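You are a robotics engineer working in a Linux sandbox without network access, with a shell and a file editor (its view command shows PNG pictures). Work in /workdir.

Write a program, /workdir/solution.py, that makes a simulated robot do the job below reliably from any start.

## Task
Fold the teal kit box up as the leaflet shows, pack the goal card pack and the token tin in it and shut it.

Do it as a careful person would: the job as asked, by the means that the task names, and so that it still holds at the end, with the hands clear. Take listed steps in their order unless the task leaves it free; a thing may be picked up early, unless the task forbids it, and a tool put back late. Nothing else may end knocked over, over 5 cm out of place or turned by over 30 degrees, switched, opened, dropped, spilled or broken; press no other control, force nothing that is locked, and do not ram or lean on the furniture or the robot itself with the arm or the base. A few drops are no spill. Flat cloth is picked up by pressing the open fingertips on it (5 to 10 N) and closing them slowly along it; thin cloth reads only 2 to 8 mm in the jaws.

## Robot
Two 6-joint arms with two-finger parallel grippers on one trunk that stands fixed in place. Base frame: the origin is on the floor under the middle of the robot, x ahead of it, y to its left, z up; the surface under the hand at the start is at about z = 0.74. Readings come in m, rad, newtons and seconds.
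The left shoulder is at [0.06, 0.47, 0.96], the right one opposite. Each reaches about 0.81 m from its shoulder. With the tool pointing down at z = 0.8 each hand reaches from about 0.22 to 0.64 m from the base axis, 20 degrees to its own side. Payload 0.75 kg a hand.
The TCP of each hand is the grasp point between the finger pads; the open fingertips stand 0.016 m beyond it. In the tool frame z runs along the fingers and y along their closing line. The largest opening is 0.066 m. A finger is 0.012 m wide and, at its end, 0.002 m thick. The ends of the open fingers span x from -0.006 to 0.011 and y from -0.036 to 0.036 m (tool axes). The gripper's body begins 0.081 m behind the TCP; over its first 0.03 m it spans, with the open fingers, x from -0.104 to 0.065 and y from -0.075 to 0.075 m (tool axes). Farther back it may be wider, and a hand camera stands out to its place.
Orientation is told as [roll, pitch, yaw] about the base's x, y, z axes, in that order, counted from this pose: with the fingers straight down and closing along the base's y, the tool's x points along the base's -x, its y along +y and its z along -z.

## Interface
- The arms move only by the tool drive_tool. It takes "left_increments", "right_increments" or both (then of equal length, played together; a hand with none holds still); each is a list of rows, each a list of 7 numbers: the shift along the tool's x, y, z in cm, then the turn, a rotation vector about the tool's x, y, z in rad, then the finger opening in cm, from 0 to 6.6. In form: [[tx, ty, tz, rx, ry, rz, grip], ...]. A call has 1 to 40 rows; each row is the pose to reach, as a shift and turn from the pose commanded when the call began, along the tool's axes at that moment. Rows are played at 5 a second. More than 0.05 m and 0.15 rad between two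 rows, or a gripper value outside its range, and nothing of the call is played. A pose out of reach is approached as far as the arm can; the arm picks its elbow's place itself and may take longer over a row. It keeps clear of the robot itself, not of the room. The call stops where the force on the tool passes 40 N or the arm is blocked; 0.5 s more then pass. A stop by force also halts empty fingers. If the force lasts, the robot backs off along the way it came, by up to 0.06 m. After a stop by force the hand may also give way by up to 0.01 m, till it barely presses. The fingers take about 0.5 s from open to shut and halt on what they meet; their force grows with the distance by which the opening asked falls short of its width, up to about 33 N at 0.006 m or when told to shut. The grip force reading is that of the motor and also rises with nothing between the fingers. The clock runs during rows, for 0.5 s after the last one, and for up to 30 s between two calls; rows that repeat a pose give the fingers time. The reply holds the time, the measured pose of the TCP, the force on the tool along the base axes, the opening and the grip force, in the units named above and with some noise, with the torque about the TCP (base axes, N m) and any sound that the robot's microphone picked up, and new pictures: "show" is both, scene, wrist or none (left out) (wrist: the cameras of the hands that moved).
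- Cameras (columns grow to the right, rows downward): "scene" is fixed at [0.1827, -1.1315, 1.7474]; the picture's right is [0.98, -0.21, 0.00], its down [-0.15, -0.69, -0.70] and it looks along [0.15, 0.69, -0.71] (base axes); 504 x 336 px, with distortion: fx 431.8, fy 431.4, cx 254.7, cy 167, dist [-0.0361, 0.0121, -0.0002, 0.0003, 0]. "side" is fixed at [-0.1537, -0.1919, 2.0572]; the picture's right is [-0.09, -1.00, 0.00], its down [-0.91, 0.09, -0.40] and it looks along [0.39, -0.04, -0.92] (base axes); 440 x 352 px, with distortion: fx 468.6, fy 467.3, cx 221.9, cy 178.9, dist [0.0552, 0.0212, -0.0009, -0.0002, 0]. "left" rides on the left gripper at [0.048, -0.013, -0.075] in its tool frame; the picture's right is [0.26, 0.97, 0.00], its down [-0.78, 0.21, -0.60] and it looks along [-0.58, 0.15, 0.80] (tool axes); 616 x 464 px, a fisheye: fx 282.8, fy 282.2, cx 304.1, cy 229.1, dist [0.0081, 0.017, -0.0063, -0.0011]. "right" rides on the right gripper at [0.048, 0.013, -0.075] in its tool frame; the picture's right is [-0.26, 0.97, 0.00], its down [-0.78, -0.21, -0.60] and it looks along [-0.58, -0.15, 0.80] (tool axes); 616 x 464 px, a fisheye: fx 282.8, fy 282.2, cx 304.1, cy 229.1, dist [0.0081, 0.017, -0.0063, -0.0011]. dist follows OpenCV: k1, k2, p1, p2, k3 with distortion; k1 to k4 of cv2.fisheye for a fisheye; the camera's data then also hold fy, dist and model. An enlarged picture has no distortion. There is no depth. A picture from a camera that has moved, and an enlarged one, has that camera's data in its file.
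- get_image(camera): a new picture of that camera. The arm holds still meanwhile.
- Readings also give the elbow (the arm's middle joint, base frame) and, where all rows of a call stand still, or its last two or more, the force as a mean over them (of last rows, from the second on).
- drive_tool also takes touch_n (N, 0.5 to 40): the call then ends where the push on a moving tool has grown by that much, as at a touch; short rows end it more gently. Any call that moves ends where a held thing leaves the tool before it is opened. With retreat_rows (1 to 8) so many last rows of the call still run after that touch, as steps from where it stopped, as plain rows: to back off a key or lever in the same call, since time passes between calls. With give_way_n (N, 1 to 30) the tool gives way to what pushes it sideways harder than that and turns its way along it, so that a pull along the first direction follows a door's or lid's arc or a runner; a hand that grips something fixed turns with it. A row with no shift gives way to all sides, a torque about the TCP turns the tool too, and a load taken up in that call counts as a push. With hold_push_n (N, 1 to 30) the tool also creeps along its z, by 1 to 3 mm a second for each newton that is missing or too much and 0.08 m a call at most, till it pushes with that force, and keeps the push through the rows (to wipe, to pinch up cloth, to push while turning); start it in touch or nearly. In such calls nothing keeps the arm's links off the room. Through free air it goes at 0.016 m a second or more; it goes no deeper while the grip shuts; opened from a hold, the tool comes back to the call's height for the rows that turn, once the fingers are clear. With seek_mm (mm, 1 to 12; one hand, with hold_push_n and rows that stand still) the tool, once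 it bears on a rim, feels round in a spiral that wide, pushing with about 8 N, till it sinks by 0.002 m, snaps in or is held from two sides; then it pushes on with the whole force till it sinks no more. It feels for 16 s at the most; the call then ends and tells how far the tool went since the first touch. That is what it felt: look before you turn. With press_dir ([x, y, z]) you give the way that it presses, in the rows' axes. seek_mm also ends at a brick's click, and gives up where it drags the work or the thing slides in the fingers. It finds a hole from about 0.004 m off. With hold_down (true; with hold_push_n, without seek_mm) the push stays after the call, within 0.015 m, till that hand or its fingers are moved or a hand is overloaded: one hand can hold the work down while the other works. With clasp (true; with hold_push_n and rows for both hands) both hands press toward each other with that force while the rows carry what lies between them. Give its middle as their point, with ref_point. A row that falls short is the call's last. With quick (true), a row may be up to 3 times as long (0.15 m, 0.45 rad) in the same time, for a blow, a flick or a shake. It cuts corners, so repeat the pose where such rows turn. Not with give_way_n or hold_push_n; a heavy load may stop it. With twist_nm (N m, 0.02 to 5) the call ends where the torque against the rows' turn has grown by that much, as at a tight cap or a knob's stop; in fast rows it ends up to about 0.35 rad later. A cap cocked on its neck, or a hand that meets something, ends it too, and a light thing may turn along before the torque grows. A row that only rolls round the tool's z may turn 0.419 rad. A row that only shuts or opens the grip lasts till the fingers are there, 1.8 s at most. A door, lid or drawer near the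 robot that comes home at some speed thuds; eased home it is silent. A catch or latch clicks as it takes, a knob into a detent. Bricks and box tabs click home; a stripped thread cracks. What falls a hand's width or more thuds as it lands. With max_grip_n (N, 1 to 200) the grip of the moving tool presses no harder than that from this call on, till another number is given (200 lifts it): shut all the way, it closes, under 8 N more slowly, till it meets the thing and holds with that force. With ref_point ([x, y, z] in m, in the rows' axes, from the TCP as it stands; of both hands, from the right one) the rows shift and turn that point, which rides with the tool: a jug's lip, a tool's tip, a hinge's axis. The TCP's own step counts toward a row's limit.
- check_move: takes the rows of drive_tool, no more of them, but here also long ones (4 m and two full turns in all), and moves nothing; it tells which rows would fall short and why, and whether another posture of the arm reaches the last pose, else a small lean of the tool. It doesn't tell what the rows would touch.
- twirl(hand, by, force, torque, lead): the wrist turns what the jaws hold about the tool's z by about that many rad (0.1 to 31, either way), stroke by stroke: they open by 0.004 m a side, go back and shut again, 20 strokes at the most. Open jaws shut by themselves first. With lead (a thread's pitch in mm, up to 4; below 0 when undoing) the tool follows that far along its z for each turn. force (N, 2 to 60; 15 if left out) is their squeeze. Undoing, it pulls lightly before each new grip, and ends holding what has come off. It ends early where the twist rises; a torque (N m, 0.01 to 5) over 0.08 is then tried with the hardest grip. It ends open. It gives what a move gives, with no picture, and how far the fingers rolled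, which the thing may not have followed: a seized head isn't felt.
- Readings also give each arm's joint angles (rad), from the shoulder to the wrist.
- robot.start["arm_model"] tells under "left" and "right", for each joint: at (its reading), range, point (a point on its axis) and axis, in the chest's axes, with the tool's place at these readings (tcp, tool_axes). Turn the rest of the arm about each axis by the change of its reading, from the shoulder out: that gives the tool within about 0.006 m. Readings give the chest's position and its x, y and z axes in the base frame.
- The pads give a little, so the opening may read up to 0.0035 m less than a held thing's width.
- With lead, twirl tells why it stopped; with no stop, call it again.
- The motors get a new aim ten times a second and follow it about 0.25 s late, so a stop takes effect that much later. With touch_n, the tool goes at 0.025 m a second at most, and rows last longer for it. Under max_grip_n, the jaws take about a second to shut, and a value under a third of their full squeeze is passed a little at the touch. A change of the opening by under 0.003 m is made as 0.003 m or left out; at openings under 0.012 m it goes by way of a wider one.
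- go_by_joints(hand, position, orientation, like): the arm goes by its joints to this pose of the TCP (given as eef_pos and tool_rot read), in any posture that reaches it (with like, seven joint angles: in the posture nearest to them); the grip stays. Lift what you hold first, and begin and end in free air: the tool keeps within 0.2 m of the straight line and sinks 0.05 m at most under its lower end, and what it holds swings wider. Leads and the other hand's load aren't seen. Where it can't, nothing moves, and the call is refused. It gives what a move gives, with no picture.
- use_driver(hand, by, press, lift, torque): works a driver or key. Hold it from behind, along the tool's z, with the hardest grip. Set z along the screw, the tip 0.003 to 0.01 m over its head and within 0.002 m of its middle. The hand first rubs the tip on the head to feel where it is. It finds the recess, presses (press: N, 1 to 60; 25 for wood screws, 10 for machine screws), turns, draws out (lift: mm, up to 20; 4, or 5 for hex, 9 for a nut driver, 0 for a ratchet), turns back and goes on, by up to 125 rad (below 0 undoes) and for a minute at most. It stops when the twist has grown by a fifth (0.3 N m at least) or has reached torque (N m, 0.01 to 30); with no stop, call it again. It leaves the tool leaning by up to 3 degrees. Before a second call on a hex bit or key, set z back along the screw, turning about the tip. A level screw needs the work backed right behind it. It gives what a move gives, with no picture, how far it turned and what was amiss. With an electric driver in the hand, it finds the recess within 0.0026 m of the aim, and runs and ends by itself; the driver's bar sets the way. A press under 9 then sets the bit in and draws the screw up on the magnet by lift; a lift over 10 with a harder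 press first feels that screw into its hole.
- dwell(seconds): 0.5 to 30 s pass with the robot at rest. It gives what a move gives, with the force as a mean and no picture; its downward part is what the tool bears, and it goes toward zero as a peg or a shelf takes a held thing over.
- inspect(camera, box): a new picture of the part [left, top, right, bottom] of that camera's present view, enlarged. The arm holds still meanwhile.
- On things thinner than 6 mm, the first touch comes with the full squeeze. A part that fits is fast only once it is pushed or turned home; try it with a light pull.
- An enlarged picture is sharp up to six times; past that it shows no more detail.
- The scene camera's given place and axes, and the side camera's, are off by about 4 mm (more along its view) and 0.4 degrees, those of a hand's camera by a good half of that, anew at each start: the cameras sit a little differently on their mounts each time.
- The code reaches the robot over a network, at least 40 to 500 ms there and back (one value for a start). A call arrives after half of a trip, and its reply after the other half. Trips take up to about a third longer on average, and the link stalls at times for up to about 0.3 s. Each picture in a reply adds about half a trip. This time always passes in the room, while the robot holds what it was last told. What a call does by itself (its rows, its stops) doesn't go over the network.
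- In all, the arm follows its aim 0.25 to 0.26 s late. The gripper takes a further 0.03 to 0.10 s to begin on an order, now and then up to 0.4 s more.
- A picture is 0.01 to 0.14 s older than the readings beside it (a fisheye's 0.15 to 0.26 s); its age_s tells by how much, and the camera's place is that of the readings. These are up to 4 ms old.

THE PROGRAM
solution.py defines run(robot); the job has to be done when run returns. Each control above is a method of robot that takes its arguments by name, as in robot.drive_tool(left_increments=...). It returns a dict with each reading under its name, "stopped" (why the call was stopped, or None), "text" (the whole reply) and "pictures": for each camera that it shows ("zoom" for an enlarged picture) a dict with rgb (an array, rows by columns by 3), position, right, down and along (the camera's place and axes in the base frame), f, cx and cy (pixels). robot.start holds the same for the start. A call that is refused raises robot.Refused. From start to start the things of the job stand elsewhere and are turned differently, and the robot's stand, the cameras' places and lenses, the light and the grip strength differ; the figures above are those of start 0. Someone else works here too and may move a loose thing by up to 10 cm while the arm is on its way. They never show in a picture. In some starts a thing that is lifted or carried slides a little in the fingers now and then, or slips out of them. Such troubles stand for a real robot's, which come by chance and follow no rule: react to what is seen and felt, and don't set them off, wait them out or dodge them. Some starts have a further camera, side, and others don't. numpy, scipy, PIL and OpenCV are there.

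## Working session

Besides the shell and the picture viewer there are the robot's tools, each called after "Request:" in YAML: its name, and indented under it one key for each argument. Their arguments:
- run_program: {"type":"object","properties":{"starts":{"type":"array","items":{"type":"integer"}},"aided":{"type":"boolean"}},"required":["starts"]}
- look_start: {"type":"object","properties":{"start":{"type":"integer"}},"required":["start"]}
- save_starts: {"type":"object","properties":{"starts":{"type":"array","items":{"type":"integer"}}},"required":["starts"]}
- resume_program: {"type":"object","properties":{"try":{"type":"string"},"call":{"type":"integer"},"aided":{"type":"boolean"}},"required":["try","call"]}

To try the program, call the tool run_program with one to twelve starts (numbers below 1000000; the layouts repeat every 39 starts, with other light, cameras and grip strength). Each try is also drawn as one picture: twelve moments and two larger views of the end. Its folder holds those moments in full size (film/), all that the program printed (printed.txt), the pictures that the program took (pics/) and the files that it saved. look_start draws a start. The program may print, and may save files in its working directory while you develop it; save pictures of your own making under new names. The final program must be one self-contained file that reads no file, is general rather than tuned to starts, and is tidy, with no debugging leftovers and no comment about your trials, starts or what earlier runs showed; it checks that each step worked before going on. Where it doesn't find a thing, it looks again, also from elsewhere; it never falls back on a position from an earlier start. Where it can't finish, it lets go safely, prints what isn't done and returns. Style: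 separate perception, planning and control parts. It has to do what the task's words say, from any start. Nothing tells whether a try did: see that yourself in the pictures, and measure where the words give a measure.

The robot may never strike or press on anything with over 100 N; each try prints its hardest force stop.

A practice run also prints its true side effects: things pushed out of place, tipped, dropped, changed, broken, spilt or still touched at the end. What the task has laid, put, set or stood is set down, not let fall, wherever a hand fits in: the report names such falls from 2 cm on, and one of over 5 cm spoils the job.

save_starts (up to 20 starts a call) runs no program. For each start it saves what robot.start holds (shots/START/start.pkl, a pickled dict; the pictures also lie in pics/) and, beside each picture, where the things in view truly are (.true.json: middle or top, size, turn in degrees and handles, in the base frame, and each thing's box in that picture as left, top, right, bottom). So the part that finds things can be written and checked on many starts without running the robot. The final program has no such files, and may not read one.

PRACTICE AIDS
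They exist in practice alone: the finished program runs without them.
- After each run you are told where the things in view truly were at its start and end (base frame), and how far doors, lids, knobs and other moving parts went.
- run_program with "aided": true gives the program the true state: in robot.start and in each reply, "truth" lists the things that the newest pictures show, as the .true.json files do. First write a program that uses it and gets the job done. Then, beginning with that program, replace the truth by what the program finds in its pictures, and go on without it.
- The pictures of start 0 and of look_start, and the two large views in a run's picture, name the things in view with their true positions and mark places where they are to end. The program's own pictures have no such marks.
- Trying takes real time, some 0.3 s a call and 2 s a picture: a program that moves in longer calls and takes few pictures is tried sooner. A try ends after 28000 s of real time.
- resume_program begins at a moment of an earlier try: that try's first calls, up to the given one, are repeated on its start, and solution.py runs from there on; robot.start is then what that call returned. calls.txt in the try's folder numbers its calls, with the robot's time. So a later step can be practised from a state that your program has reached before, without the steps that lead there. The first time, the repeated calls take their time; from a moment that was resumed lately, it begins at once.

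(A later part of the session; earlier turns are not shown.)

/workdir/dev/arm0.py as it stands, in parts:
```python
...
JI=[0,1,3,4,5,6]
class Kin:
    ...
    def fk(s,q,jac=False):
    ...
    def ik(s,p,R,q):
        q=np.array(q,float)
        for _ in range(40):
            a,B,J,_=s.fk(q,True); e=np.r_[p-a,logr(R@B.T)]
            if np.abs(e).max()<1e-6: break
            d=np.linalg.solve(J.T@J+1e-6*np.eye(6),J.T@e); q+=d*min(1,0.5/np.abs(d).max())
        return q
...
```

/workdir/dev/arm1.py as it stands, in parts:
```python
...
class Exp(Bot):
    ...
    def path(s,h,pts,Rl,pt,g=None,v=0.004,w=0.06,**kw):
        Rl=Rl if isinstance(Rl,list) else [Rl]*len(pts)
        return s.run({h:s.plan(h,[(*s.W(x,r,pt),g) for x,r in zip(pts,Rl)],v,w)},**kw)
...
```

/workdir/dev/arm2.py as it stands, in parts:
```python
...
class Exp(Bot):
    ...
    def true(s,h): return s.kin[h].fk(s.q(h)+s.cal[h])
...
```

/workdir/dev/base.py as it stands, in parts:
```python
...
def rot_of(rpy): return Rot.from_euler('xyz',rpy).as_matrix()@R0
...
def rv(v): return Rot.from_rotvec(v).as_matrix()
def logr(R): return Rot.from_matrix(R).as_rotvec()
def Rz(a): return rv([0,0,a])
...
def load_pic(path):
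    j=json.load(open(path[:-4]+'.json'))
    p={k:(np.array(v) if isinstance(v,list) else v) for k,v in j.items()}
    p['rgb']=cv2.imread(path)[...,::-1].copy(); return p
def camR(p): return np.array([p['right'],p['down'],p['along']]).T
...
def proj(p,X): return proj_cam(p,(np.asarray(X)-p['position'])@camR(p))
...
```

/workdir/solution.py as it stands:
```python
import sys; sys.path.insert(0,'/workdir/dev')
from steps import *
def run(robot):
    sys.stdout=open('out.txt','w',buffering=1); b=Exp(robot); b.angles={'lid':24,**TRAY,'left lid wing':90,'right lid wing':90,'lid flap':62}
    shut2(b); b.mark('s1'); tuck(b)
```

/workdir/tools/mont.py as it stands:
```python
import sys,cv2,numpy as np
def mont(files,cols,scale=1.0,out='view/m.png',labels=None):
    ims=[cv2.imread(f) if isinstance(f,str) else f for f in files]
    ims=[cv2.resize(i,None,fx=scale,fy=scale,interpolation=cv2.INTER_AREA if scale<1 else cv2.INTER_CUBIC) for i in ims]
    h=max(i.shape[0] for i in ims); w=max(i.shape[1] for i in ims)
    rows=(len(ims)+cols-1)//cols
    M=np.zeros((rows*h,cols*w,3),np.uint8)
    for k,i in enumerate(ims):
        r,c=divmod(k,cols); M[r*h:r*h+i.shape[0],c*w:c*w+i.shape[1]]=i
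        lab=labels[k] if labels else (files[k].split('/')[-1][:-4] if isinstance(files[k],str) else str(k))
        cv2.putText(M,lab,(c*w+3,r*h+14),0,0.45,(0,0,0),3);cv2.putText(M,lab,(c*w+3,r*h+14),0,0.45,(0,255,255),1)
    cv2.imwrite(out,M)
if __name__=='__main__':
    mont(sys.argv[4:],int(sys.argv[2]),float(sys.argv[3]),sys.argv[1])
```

View /workdir/view/m.png

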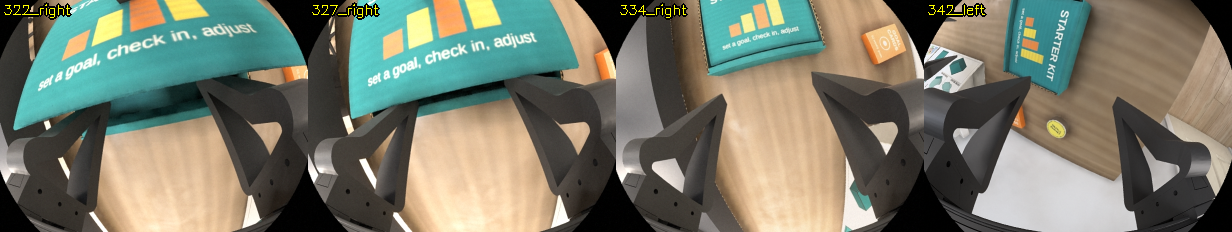

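```bash
cd /workdir; ls tools dev; cat runs/004_start0/solution.py | head -40; ls runs/004_start0/pics | wc -l; cat tools/cal*.py 2>/dev/null | head -60; cat runs/046_start0/pics/334_right.json; python3 -c "
import pickle
s=pickle.load(open('shots/3/start.pkl','rb')); print(s.keys()); print({k:(v if k!='rgb' else v.shape) for k,v in s['pictures']['left'].items()}); print(s['chest position'],s['chest axes'])"
```

```text
dev:
__pycache__
arm0.py
arm1.py
arm2.py
base.py
chain.py
flatfit.py
model.py
state.pkl
steps.py
steps_old.py

tools:
dry.py
holder.py
last.sh
mont.py
top.py
import sys,os; sys.path.insert(0,'/workdir/dev')
from arm0 import *
def run(robot):
    b=Bot(robot); rng=np.random.default_rng(0)
    T={t['name']:t for t in robot.start['truth']}; c=np.array(T['teal kit box']['centre'])
    home={'left':np.array([0.33,0.3,1.0]),'right':np.array([0.28,-0.40,1.08])}
    for h in home: b.joints(h,home[h],R0)
    for h,sg in (('left',1),('right',-1)):
        for k in range(16):
            p=c+np.array([rng.uniform(-0.02,0.12),rng.uniform(-0.02,0.1)*(1 if h=='left' else 0.3),rng.uniform(0.09,0.17)])
            R=Rx(-sg*rng.uniform(-0.1,0.7))@Ry(rng.uniform(-0.4,0.2))@Rz(-sg*rng.uniform(-0.3,1.6))@R0
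            r=b.rows({h:b.line(h,p,R,0.066 if k%2 else 0.03,v=0.03,w=0.1)})
            if r['stopped']: print(r['stopped'])
            r=robot.dwell(seconds=0.6); b.rec(r,'w')
            r=robot.get_image(camera=h); b.log[-1]['pic']={k:v for k,v in r['pictures'][h].items()}; b.log[-1]['h']=h
            for j in range(3):
                d=rng.normal(size=3)*0.008
                b.rows({h:b.line(h,p+d,R@rv(rng.normal(size=3)*0.04),n=3)})
        b.rows({h:b.line(h,home[h],R0,v=0.03,w=0.1)})
    b.save()
72
{"position": [0.3395, -0.1577, 0.9745], "right": [0.9719, -0.2255, -0.0673], "down": [-0.2077, -0.9564, 0.2049], "along": [-0.1106, -0.1852, -0.9765], "f": 282.8, "cx": 304.1, "cy": 229.1, "fy": 282.2, "dist": [0.0081, 0.017, -0.0063, -0.0011], "model": "fisheye", "age_s": 0.195}dict_keys(['stopped', 'text', 't', 'left_eef_pos', 'left_tool_rot', 'left_force', 'left_ft_torque', 'left_width', 'left_finger_force', 'left_joint angles', 'left_elbow', 'right_eef_pos', 'right_tool_rot', 'right_force', 'right_ft_torque', 'right_width', 'right_finger_force', 'right_joint angles', 'right_elbow', 'chest position', 'chest axes', 'pictures', 'arm_model'])
{'position': array([0.3406, 0.1413, 1.0453]), 'right': array([-0.2529,  0.9673,  0.014 ]), 'down': array([0.7821, 0.1959, 0.5916]), 'along': array([ 0.5695,  0.1606, -0.8062]), 'f': 282.8, 'cx': 304.1, 'cy': 229.1, 'fy': 282.2, 'dist': array([ 0.0081,  0.017 , -0.0063, -0.0011]), 'model': 'fisheye', 'age_s': 0.195, 'rgb': (464, 616, 3)}
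[0.0, -0.0, 0.96] [[1.0, 0.0, 0.0], [0.0, 1.0, 0.0], [0.0, 0.0, 1.0]]
```

```bash
cd /workdir; cat > tools/an4.py <<'E'
import sys; sys.path.insert(0,'/workdir/dev')
from arm0 import *; import flatfit
from scipy.optimize import least_squares
np.set_printoptions(precision=2,suppress=True,linewidth=170)
am,log=pickle.load(open('runs/004_start0/log.pkl','rb'))
K={h:Kin(am[h],np.array([0,0,.96])) for h in am}
data=[]
for i,e in enumerate(log):
    if 'pic' not in e: continue
    h=e['h']; pc,Rc,n,med,sd,_=flatfit.fit(e['pic'],(0.326,-0.105),-3*D)
    q=np.array(e['r'][h+'_joint angles'])[JI]; qp=np.array(log[i-2]['r'][h+'_joint angles'])[JI]
    p=np.array(e['r'][h+'_eef_pos']); R=rot_of(e['r'][h+'_tool_rot'])
    data.append(dict(h=h,q=q,sg=np.sign(q-qp),p=p,R=R,pc=pc,Rc=Rc,n=n,med=med,sd=sd,pr=e['pic']['position'],Rr=camR(e['pic'])))
pickle.dump((am,data),open('/tmp/an4.pkl','wb'))
for d in data: print(d['h'][0],d['n'],'%.2f'%d['med'],d['sd'][:3]*1000,(d['pc']-d['pr'])*1000,logr(d['Rc']@d['Rr'].T)/D,'fk',(K[d['h']].fk(d['q'])[0]-d['p'])*1000)
E
python3 tools/an4.py | cut -c1-150
```

```text
l 159 0.11 [1.23 0.52 0.31] [-0.05  2.71  2.45] [ 0.27 -0.69 -0.57] fk [ 0.35  0.64 -0.07]
l 164 0.14 [1.31 1.09 0.92] [-3.01  3.2  -2.97] [ 0.54 -1.23 -1.07] fk [ 0.23  0.33 -0.06]
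l 174 0.13 [1.41 0.62 0.75] [-4.55  0.18  1.6 ] [ 0.68 -0.91 -1.04] fk [-0.54 -0.02  0.05]
l 206 0.17 [0.98 0.36 0.32] [-0.89  2.83  1.32] [ 0.43 -1.1  -1.16] fk [0.22 0.13 0.23]
l 191 0.13 [0.83 0.45 0.57] [-4.96  1.04 -0.97] [ 0.74 -1.04 -1.07] fk [ 0.05  0.19 -0.58]
l 197 0.10 [1.26 0.85 0.54] [-4.11  0.74 -0.37] [ 0.77 -1.05 -0.89] fk [-0.07  0.27 -0.44]
l 165 0.11 [1.69 0.77 0.74] [-5.56 -0.6   0.89] [ 0.85 -1.14 -0.63] fk [-0.5  -0.09 -0.37]
l 156 0.13 [1.62 1.06 0.58] [-1.7   3.81  2.7 ] [ 0.27 -1.19 -1.04] fk [-0.04  0.09  0.2 ]
l 197 0.14 [0.98 0.4  0.47] [1.99 2.66 2.57] [ 0.24 -0.61 -1.02] fk [ 0.04 -0.41  0.47]
l 133 0.12 [1.47 0.74 0.38] [-2.01  1.47  2.76] [ 0.59 -1.13 -1.1 ] fk [ 0.17  0.13 -0.03]
l 183 0.15 [1.31 0.43 0.38] [-4.74  0.78 -0.04] [ 0.78 -0.79 -1.18] fk [-0.14 -0.17  0.35]
l 206 0.20 [0.63 0.34 0.38] [-6.43  0.97 -0.57] [ 0.61 -1.06 -1.24] fk [-0.02 -0.18  0.02]
l 187 0.17 [0.86 0.45 0.48] [-4.74  0.33  0.3 ] [ 0.67 -1.01 -1.05] fk [-0.87  0.09 -0.24]
l 185 0.20 [1.4  1.08 0.53] [-2.8   3.58  0.43] [ 0.31 -1.57 -1.02] fk [ 0.16  0.22 -0.72]
l 146 0.09 [1.47 1.01 0.64] [-5.34 -0.19 -0.62] [ 0.95 -1.01 -0.98] fk [0.29 0.19 0.05]
l 184 0.13 [1.43 0.96 0.32] [-2.89  0.77  1.28] [ 0.73 -0.95 -0.52] fk [ 0.07  0.27 -0.42]
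r 111 0.13 [1.45 1.07 0.58] [ 8.53 -1.31  0.97] [ 0.61  2.73 -0.9 ] fk [ 0.53 -0.45 -0.46]
r 135 0.14 [1.38 1.01 1.16] [ 6.71 -1.47  3.18] [ 0.34  2.65 -1.07] fk [ 0.71 -0.3   0.28]
r 159 0.13 [0.87 0.6  0.67] [ 3.65 -1.04  0.22] [ 0.06  2.43 -1.47] fk [-0.    0.29  0.43]
r 145 0.14 [0.77 0.49 0.63] [ 3.22 -2.07 -0.82] [-0.63  1.61 -2.17] fk [ 0.57 -0.69 -0.86]
r 122 0.18 [0.76 0.68 0.33] [ 4.34 -1.19 -1.23] [-0.41  1.69 -1.91] fk [-0.31  0.21 -0.33]
r 140 0.12 [0.71 0.44 0.89] [5.03 0.03 0.58] [ 0.95  2.52 -1.07] fk [-0.13  0.2   0.13]
r 163 0.18 [0.81 0.64 0.23] [ 5.8  -2.06 -1.28] [-0.6   1.94 -1.89] fk [ 0.22 -0.05  0.16]
r 96 0.10 [2.49 1.66 0.62] [ 6.48 -1.53 -0.45] [-0.94  1.44 -2.32] fk [0.22 0.52 0.46]
r 200 0.25 [0.69 0.59 0.24] [4.96 0.36 0.52] [-0.63  2.06 -1.55] fk [0.4  0.53 0.09]
r 174 0.18 [0.63 0.64 0.23] [ 6.34 -0.36 -0.49] [-0.84  1.93 -1.92] fk [ 0.06  0.   -0.02]
r 143 0.16 [0.65 0.58 0.15] [ 7.03 -1.94 -0.67] [-0.69  2.   -1.78] fk [-0.32 -0.13 -0.05]
r 125 0.22 [0.9  0.76 0.35] [ 7.55 -2.36 -1.54] [-0.42  2.   -2.15] fk [-0.15 -0.12 -0.46]
r 149 0.15 [1.46 0.9  0.47] [ 7.48 -3.32 -1.86] [-0.23  2.01 -2.04] fk [ 0.17 -0.49 -0.12]
r 177 0.12 [0.67 0.64 0.72] [ 4.72 -1.23  0.99] [-0.07  2.32 -1.2 ] fk [0.24 0.49 0.48]
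r 110 0.09 [1.23 0.99 0.19] [ 8.39  1.16 -0.38] [-1.13  2.18 -2.05] fk [ 0.06 -0.06  0.39]
r 105 0.15 [1.22 0.99 1.02] [ 7.58 -1.66  3.03] [ 0.82  2.39 -0.95] fk [0.27 0.04 0.21]
```

```bash
cd /workdir; cat > tools/an4b.py <<'E'
import sys; sys.path.insert(0,'/workdir/dev')
from arm0 import *
from scipy.optimize import least_squares
np.set_printoptions(precision=2,suppress=True,linewidth=170)
am,data=pickle.load(open('/tmp/an4.pkl','rb')); K={h:Kin(am[h],np.array([0,0,.96])) for h in am}
C=np.array([.326,-.105,.74])
for d in data:
    d['qi']=K[d['h']].ik(d['p'],d['R'],d['q']); p,R,J,P=K[d['h']].fk(d['qi'],True); hand=p-R[:,2]*.12
    d['M']=np.array([np.cross(hand-P[j],[0,0,-1])@J[3:,j] for j in range(6)]); d['p'],d['R']=p,R
def res(x,use,raw=False):
    out=[]; Q=Rz(x[2])
    for d in data:
        o=3+(d['h']=='right')*24; y=x[o:o+24]
        dq=y[:6]+use[0]*y[12:18]*d['M']+use[1]*y[18:24]*d['sg']
        p,R=K[d['h']].fk(d['qi']+dq); m=d['R'].T@(d['pr']-d['p'])+y[6:9]; Rm=rv(y[9:12])@d['R'].T@d['Rr']
        pc=C+Q@(d['pc']-C)+[x[0],x[1],0]; Rc=Q@d['Rc']
        tipm=pc+Rc@Rm.T@([0,0,.016]-m); tipk=p+R@[0,0,.016]
        out.append(np.r_[(tipm-tipk)/0.0006,logr(Rc@(R@Rm).T)/0.003])
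    if raw: return np.array(out)
    pr=np.r_[[.0005,.0005,.005],np.tile(np.r_[[.03]*6,[.002]*3,[.004]*3,[.05]*6,[.01]*6],2)]
    return np.r_[np.ravel(out),x/pr]
for use in((0,0),(1,0),(0,1),(1,1)):
    r=least_squares(res,np.zeros(51),args=(use,)); e=res(r.x,use,True); x=r.x
    print(use,'cost %.0f'%(2*r.cost),'rms mm',np.sqrt((e[:,:3]**2).mean(0))*.6,'deg',np.sqrt((e[:,3:]**2).mean(0))*.003/D,'box',x[:2]*1000,x[2]/D)
    for o in(3,27): print('   off',x[o:o+6]/D,'mount',x[o+6:o+9]*1000,x[o+9:o+12]/D,'flex',x[o+12:o+18]*use[0],'lash',x[o+18:o+24]/D*use[1])
E
python3 tools/an4b.py
```

```text
(0, 0) cost 166 rms mm [0.6  0.56 0.62] deg [0.13 0.17 0.08] box [-1.09  0.05] -0.25559347069182414
   off [ 0.43 -0.02  0.02 -1.    0.05 -0.59] mount [ 2.79  1.26 -1.76] [-0.11 -0.21 -0.01] flex [ 0. -0. -0.  0. -0.  0.] lash [-0.  0. -0. -0.  0. -0.]
   off [-0.99  0.66 -0.79  1.15  1.86  0.88] mount [-1.8   0.59  0.46] [ 0.06 -0.03 -0.  ] flex [0. 0. 0. 0. 0. 0.] lash [0. 0. 0. 0. 0. 0.]
(1, 0) cost 154 rms mm [0.59 0.54 0.55] deg [0.13 0.17 0.08] box [-0.81 -0.06] -0.2476177520338839
   off [ 0.41  0.4  -0.4  -1.    0.05 -0.6 ] mount [ 2.78  1.2  -1.97] [-0.1  -0.2  -0.01] flex [ 0.   -0.01  0.02 -0.01  0.    0.  ] lash [-0. -0.  0. -0. -0.  0.]
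   off [-0.99  1.37 -0.98  1.09  1.84  0.86] mount [-1.79  0.49  0.07] [ 0.05 -0.02  0.  ] flex [-0.   -0.02  0.01 -0.06 -0.01 -0.  ] lash [0. 0. 0. 0. 0. 0.]
(0, 1) cost 156 rms mm [0.58 0.53 0.58] deg [0.13 0.17 0.08] box [-0.91  0.09] -0.241206601208415
   off [ 0.41 -0.    0.   -1.    0.06 -0.6 ] mount [ 2.79  1.27 -1.79] [-0.11 -0.22 -0.01] flex [-0. -0.  0.  0.  0.  0.] lash [-0.01 -0.02 -0.01 -0.02 -0.01  0.01]
   off [-0.96  0.7  -0.81  1.15  1.81  0.89] mount [-1.87  0.4   0.12] [0.06 0.01 0.  ] flex [ 0. -0.  0.  0.  0.  0.] lash [ 0.   -0.04 -0.03  0.07  0.01  0.  ]
(1, 1) cost 148 rms mm [0.57 0.51 0.52] deg [0.13 0.17 0.08] box [-0.74 -0.02] -0.24162096594709903
   off [ 0.4   0.43 -0.37 -1.01  0.05 -0.61] mount [ 2.8   1.2  -2.01] [-0.09 -0.2  -0.01] flex [ 0.   -0.01  0.02 -0.02  0.01  0.  ] lash [-0.01  0.   -0.   -0.02  0.01  0.02]
   off [-0.98  1.33 -0.65  1.12  1.8   0.87] mount [-1.83  0.39 -0.16] [ 0.05 -0.    0.  ] flex [-0.   -0.02 -0.01 -0.04 -0.   -0.  ] lash [-0.   -0.03 -0.04  0.06 -0.    0.01]
```

```bash
cd /workdir; for r in 026 028 029 031 035 036 040; do echo $r $(ls runs/${r}_start0/pics/*.png | xargs -n1 basename | sed 's/.png//' | tr '\n' ' '); done
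```

```text
026 000_left 000_right 000_scene 000_side 003_scene 013_scene 017_scene 020_right 022_right 026_right 033_right 034_left 037_left 038_scene
028 019_scene 023_right 039_right 043_right 044_scene 053_right 069_right 073_right 074_scene 081_right 091_right 095_right 097_right 108_right 111_right 114_left 124_left 127_left 130_left 140_left 143_left
029 074_right 075_scene 083_right 090_right 092_right 097_right 103_right 106_right 112_left 117_left 120_left 125_left 130_left 133_left
031 140_right 148_right 152_right 154_right 161_right 168_right 170_right 172_right 174_right
035 193_left 201_left 205_right
036 210_right 213_left 224_left
040 214_right 217_left 230_left 234_left 238_right 241_left 253_left 257_left 261_left 272_left 276_left 280_right 286_left 288_left 299_right 302_right 305_right 306_left
```

```bash
cd /workdir; python3 tools/mont.py view/m.png 2 1 runs/028_start0/pics/073_right.png runs/029_start0/pics/130_left.png runs/035_start0/pics/205_right.png runs/040_start0/pics/276_left.png
```

```text
(no output)
```

View /workdir/view/m.png

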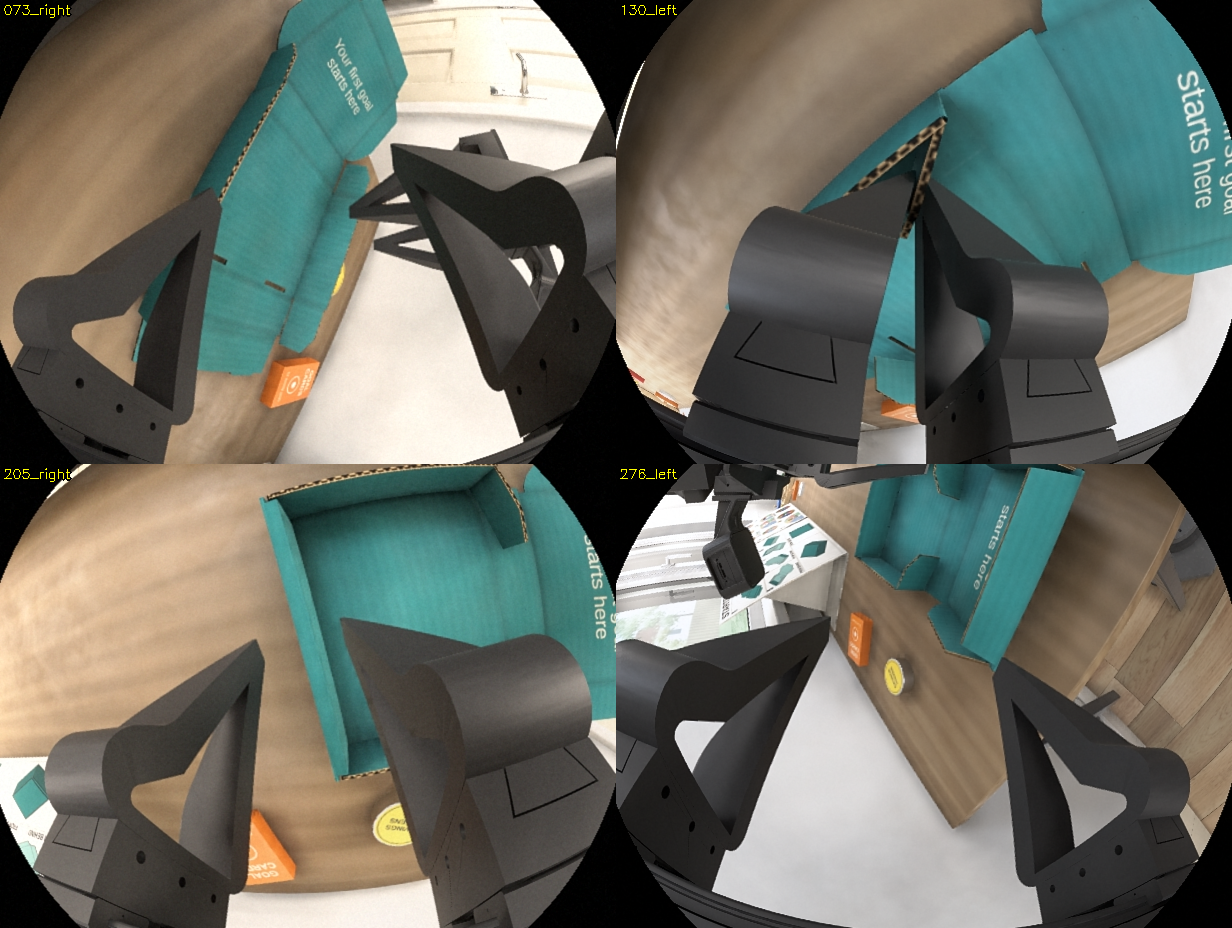

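```bash
cd /workdir; cat > tools/lay.py <<'E'
import sys,json,glob; sys.path.insert(0,'/workdir/dev')
from base import *
for n in range(20):
    T={}
    for f in glob.glob('shots/%d/pics/*.true.json'%n):
        for t in json.load(open(f))['things']: T[t['name']]=t
    st=pickle.load(open('shots/%d/start.pkl'%n,'rb'))
    f=lambda k: '%4d %4d %4d'%(T[k]['centre'][0]*1000,T[k]['centre'][1]*1000,T[k]['yaw']) if k in T else '   -    -    -'
    print('%2d'%n,'box',f('teal kit box'),'pack',f('goal card pack'),'tin',f('token tin')[:9],'leaf',f('box leaflet'),T['teal kit box']['foot_top_z'][0],[round(x*1000) for k in('teal kit box','goal card pack','token tin') if k in T for x in T[k]['size']],np.round(np.array(st['left_eef_pos']+st['right_eef_pos'])*100).astype(int).tolist())
E
python3 tools/lay.py; cat tools/top.py | head -30
```

```text
 0 box  326 -105   -3 pack  554 -119  -78 tin  527   25 leaf  529 -475  -90 0.74 [168, 143, 3, 56, 86, 19, 54, 54, 19] [35, 5, 102, 35, -28, 98]
 1 box  288  -27  -25 pack  555 -123 -167 tin  516  104 leaf    -    -    - 0.74 [168, 143, 3, 56, 86, 19, 54, 54, 19] [38, 18, 97, 36, -22, 101]
 2 box  320   34  -37 pack  571 -126  -87 tin  547   -4 leaf    -    -    - 0.74 [168, 143, 3, 56, 86, 19, 54, 54, 19] [33, 13, 104, 39, -14, 97]
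 3 box  329    3  -13 pack  513  -21 -144 tin  527  134 leaf    -    -    - 0.74 [168, 143, 3, 56, 86, 19, 54, 54, 19] [39, 15, 97, 39, -14, 97]
 4 box  291   11   30 pack  482  -78    2 tin  456  125 leaf    -    -    - 0.74 [168, 143, 3, 56, 86, 19, 54, 54, 19] [33, 13, 99, 34, -11, 102]
 5 box  251   18  -11 pack  485  -62  -56 tin  443   92 leaf    -    -    - 0.74 [168, 143, 3, 56, 86, 19, 54, 54, 19] [36, 22, 101, 27, -9, 106]
 6 box  328 -173   25 pack  624 -110 -146 tin  584   71 leaf    -    -    - 0.74 [168, 143, 3, 56, 86, 19, 54, 54, 19] [28, 6, 106, 36, -30, 105]
 7 box  387  -99   33 pack  629  -67 -169 tin  546   45 leaf  582 -512  -89 0.74 [168, 143, 3, 56, 86, 19, 54, 54, 19] [35, 69, 99, 41, -28, 105]
 8 box  263   -8    6 pack  476  -55   15 tin  463  113 leaf    -    -    - 0.74 [168, 143, 3, 56, 86, 19, 54, 54, 19] [31, 17, 106, 33, -13, 99]
 9 box  279  116   17 pack  518   20 -123 tin  437  200 leaf    -    -    - 0.74 [168, 143, 3, 56, 86, 19, 54, 54, 19] [41, 30, 106, 35, 0, 98]
10 box  309   82   16 pack  504  -24 -100 tin  524   87 leaf    -    -    - 0.74 [168, 143, 3, 56, 86, 19, 54, 54, 19] [36, 21, 99, 28, -9, 107]
11 box  345  -57   25 pack  598  -99   -1 tin  567   51 leaf    -    -    - 0.74 [168, 143, 3, 56, 86, 19, 54, 54, 19] [33, 13, 102, 32, -14, 104]
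12 box  435    3   23 pack  624  149 -155 tin  620  -99 leaf    -    -    - 0.74 [168, 143, 3, 56, 86, 19, 54, 54, 19] [41, 23, 97, 33, -71, 103]
13 box  318  -37   -9 pack  572   99   31 tin  529  -65 leaf  525 -456  -90 0.74 [168, 143, 3, 56, 86, 19, 54, 54, 19] [32, 14, 104, 41, -22, 98]
14 box  290  -21  -39 pack  545   61  -17 tin  529  213 leaf    -    -    - 0.74 [168, 143, 3, 56, 86, 19, 54, 54, 19] [45, 29, 100, 28, -6, 106]
15 box  303  -32   12 pack  526  -70   84 tin  477  193 leaf    -    -    - 0.74 [168, 143, 3, 56, 86, 19, 54, 54, 19] [37, 19, 97, 32, -14, 99]
16 box  263   -2   32 pack  485   20  -40 tin  480  189 leaf  477 -369  -92 0.74 [168, 143, 3, 56, 86, 19, 54, 54, 19] [47, 32, 97, 34, -7, 99]
17 box  353  -72  -14 pack  563 -149  -30 tin  609  -46 leaf    -    -    - 0.74 [168, 143, 3, 56, 86, 19, 54, 54, 19] [28, 8, 106, 35, -22, 105]
18 box  330 -159   16 pack  601 -222 -164 tin  567 -105 leaf    -    -    - 0.74 [168, 143, 3, 56, 86, 19, 54, 54, 19] [35, -1, 98, 38, -34, 106]
19 box  282   93    2 pack  522   83  146 tin  578  197 leaf    -    -    - 0.74 [168, 143, 3, 56, 86, 19, 54, 54, 19] [41, 32, 98, 29, -1, 104]
import sys; sys.path.insert(0,'/workdir/dev'); sys.path.insert(0,'/workdir/tools')
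from flatfit import *
from mont import mont
S=0.004
def truth(n):
    tr={}
    for c in('scene','side','left','right'):
        try:
            for t in json.load(open('/workdir/shots/%d/pics/000_%s.true.json'%(n,c)))['things']: tr[t['name']]=t
        except FileNotFoundError: pass
    return tr
def top(n):
    xs=np.arange(0.85,0.0,-S); ys=np.arange(0.65,-0.65,-S); X,Y=np.meshgrid(xs,ys,indexing='ij'); P=np.stack([X,Y,np.full_like(X,.74)],-1)
    p=load_pic('/workdir/shots/%d/pics/000_side.png'%n); uv=proj(p,P).astype(np.float32)
    im=cv2.remap(p['rgb'][...,::-1].copy(),uv[...,0],uv[...,1],cv2.INTER_LINEAR)
    px=lambda Q: np.round(np.c_[(0.65-Q[:,1])/S,(0.85-Q[:,0])/S]).astype(np.int32)
    for k,t in truth(n).items():
        if k=='teal kit box': Q=OUT@Rz(t['yaw']*D)[:2,:2].T+t['centre'][:2]; col=(255,255,0)
        elif k.startswith('teal') or 'size' not in t or 'centre' not in t: continue
        else: Q=(np.array([[1,1],[1,-1],[-1,-1],[-1,1]])*np.array(t['size'][:2])/2)@Rz(t['yaw']*D)[:2,:2].T+t['centre'][:2]; col=(0,0,255)
        cv2.polylines(im,[px(Q)],True,col,1)
    for q in((0.17,0),(0.36,0),(0.36,.3),(.36,-.3),(.6,0)): cv2.drawMarker(im,tuple(map(int,px(np.array([q]))[0])),(0,255,0),0,5)
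    return im
if __name__=='__main__':
    ns=list(map(int,sys.argv[1:])); mont([top(n) for n in ns],4,1.0,'view/m.png',[str(n) for n in ns])
```

```bash
cd /workdir; python3 tools/top.py 0 4 6 7 9 12 14 15 16 17 18 19
```

```text
(no output)
```

View /workdir/view/m.png

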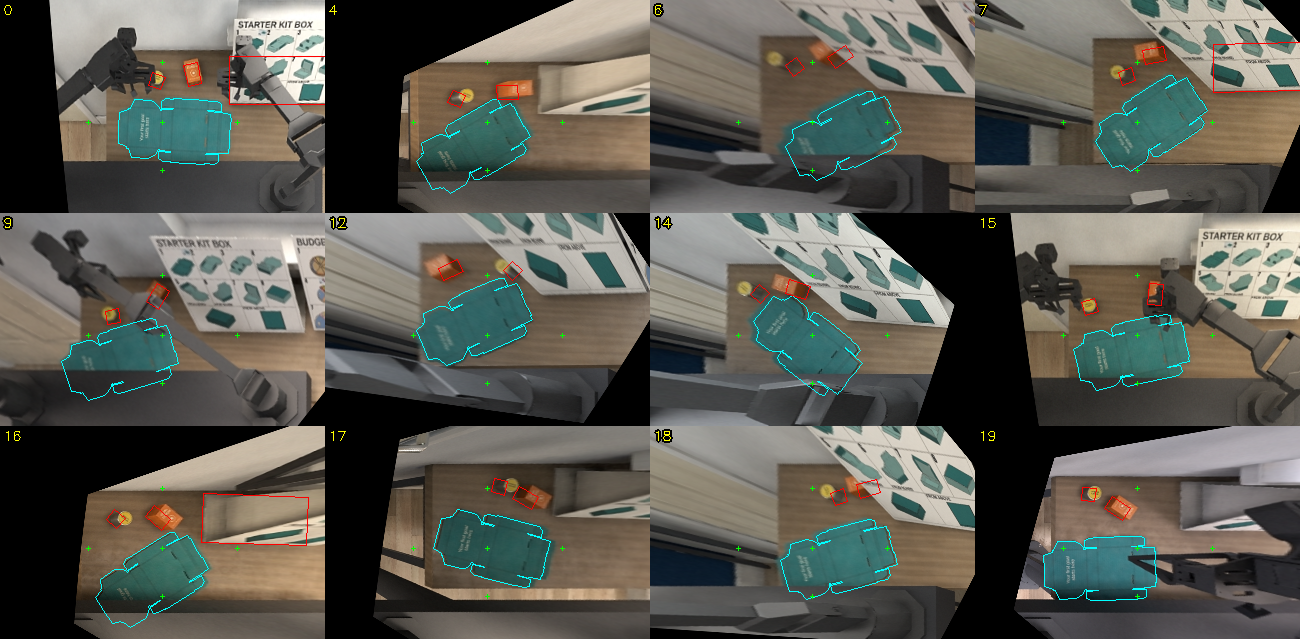

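```bash
cd /workdir; cat > tools/corner.py <<'E'
import sys; sys.path.insert(0,'/workdir/dev'); sys.path.insert(0,'/workdir/tools')
from base import *; from mont import mont
S=0.002; ims=[]
for n in range(20):
    xs=np.arange(0.76,0.48,-S); ys=np.arange(0.46,0.06,-S); X,Y=np.meshgrid(xs,ys,indexing='ij'); P=np.stack([X,Y,np.full_like(X,.74)],-1)
    best=None
    for c in('side','scene','left'):
        p=load_pic('/workdir/shots/%d/pics/000_%s.png'%(n,c)); uv=proj(p,P).astype(np.float32)
        im=cv2.remap(p['rgb'][...,::-1].copy(),uv[...,0],uv[...,1],cv2.INTER_LINEAR); f=im.astype(float)
        sc=((f.max(-1)-f.min(-1)>18)|(f.mean(-1)>105)).mean()+(c=='side')*.15-(c=='left')*.1
        if best is None or sc>best[0]: best=(sc,im,c)
    im=best[1]
    for y in(0.1,.2,.3,.4): im[::3,int((0.46-y)/S)]=(0,0,255)
    for x in(.5,.6,.7): im[int((0.76-x)/S),::3]=(0,0,255)
    ims.append(im)
mont(ims,5,1.25,'view/m.png',[str(n) for n in range(20)])
E
python3 tools/corner.py
```

```text
(no output)
```

View /workdir/view/m.png

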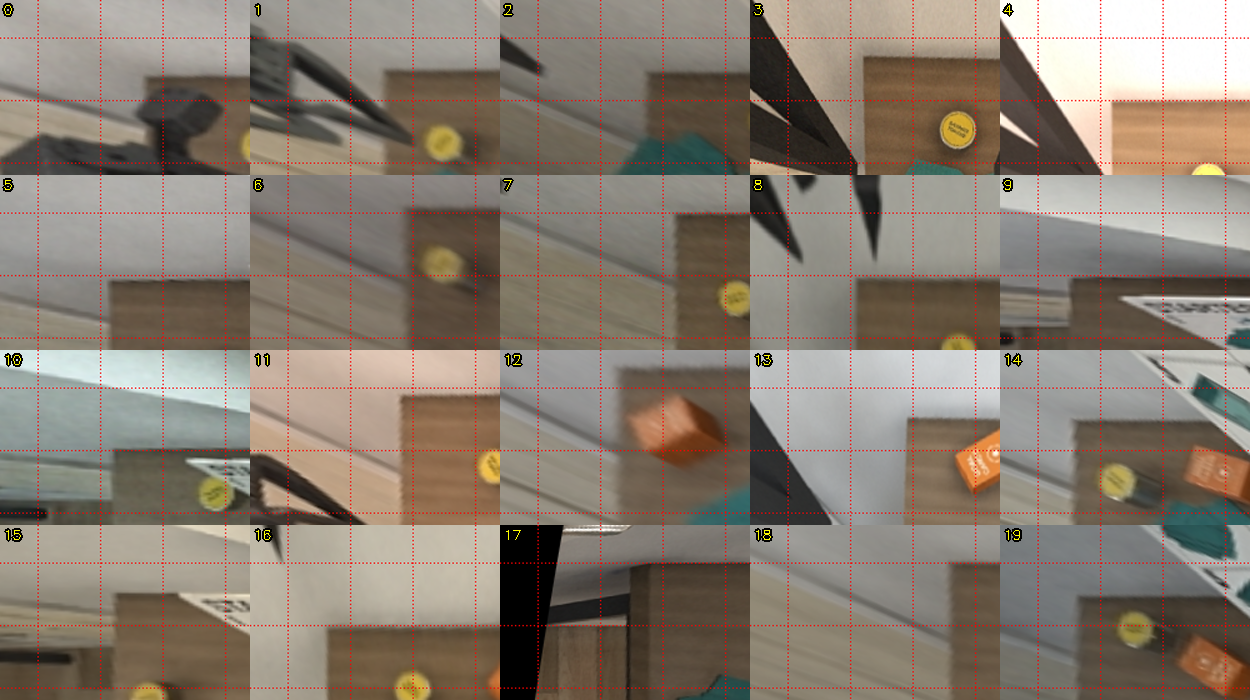

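```bash
cd /workdir; ls; ls dev tools; wc -l dev/*.py; cat solution.py
```

```text
dev
pics
runs
shots
solution.py
start0
tools
view
dev:
__pycache__
arm0.py
arm1.py
arm2.py
base.py
chain.py
flatfit.py
model.py
state.pkl
steps.py
steps_old.py

tools:
an4.py
an4b.py
corner.py
dry.py
holder.py
last.sh
lay.py
mont.py
top.py
   50 dev/arm0.py
   81 dev/arm1.py
  112 dev/arm2.py
   48 dev/base.py
   16 dev/chain.py
   48 dev/flatfit.py
   50 dev/model.py
  310 dev/steps.py
   39 dev/steps_old.py
  754 total
import sys; sys.path.insert(0,'/workdir/dev')
from steps import *
def run(robot):
    sys.stdout=open('out.txt','w',buffering=1); b=Exp(robot); b.angles={'lid':24,**TRAY,'left lid wing':90,'right lid wing':90,'lid flap':62}
    shut2(b); b.mark('s1'); tuck(b)
```

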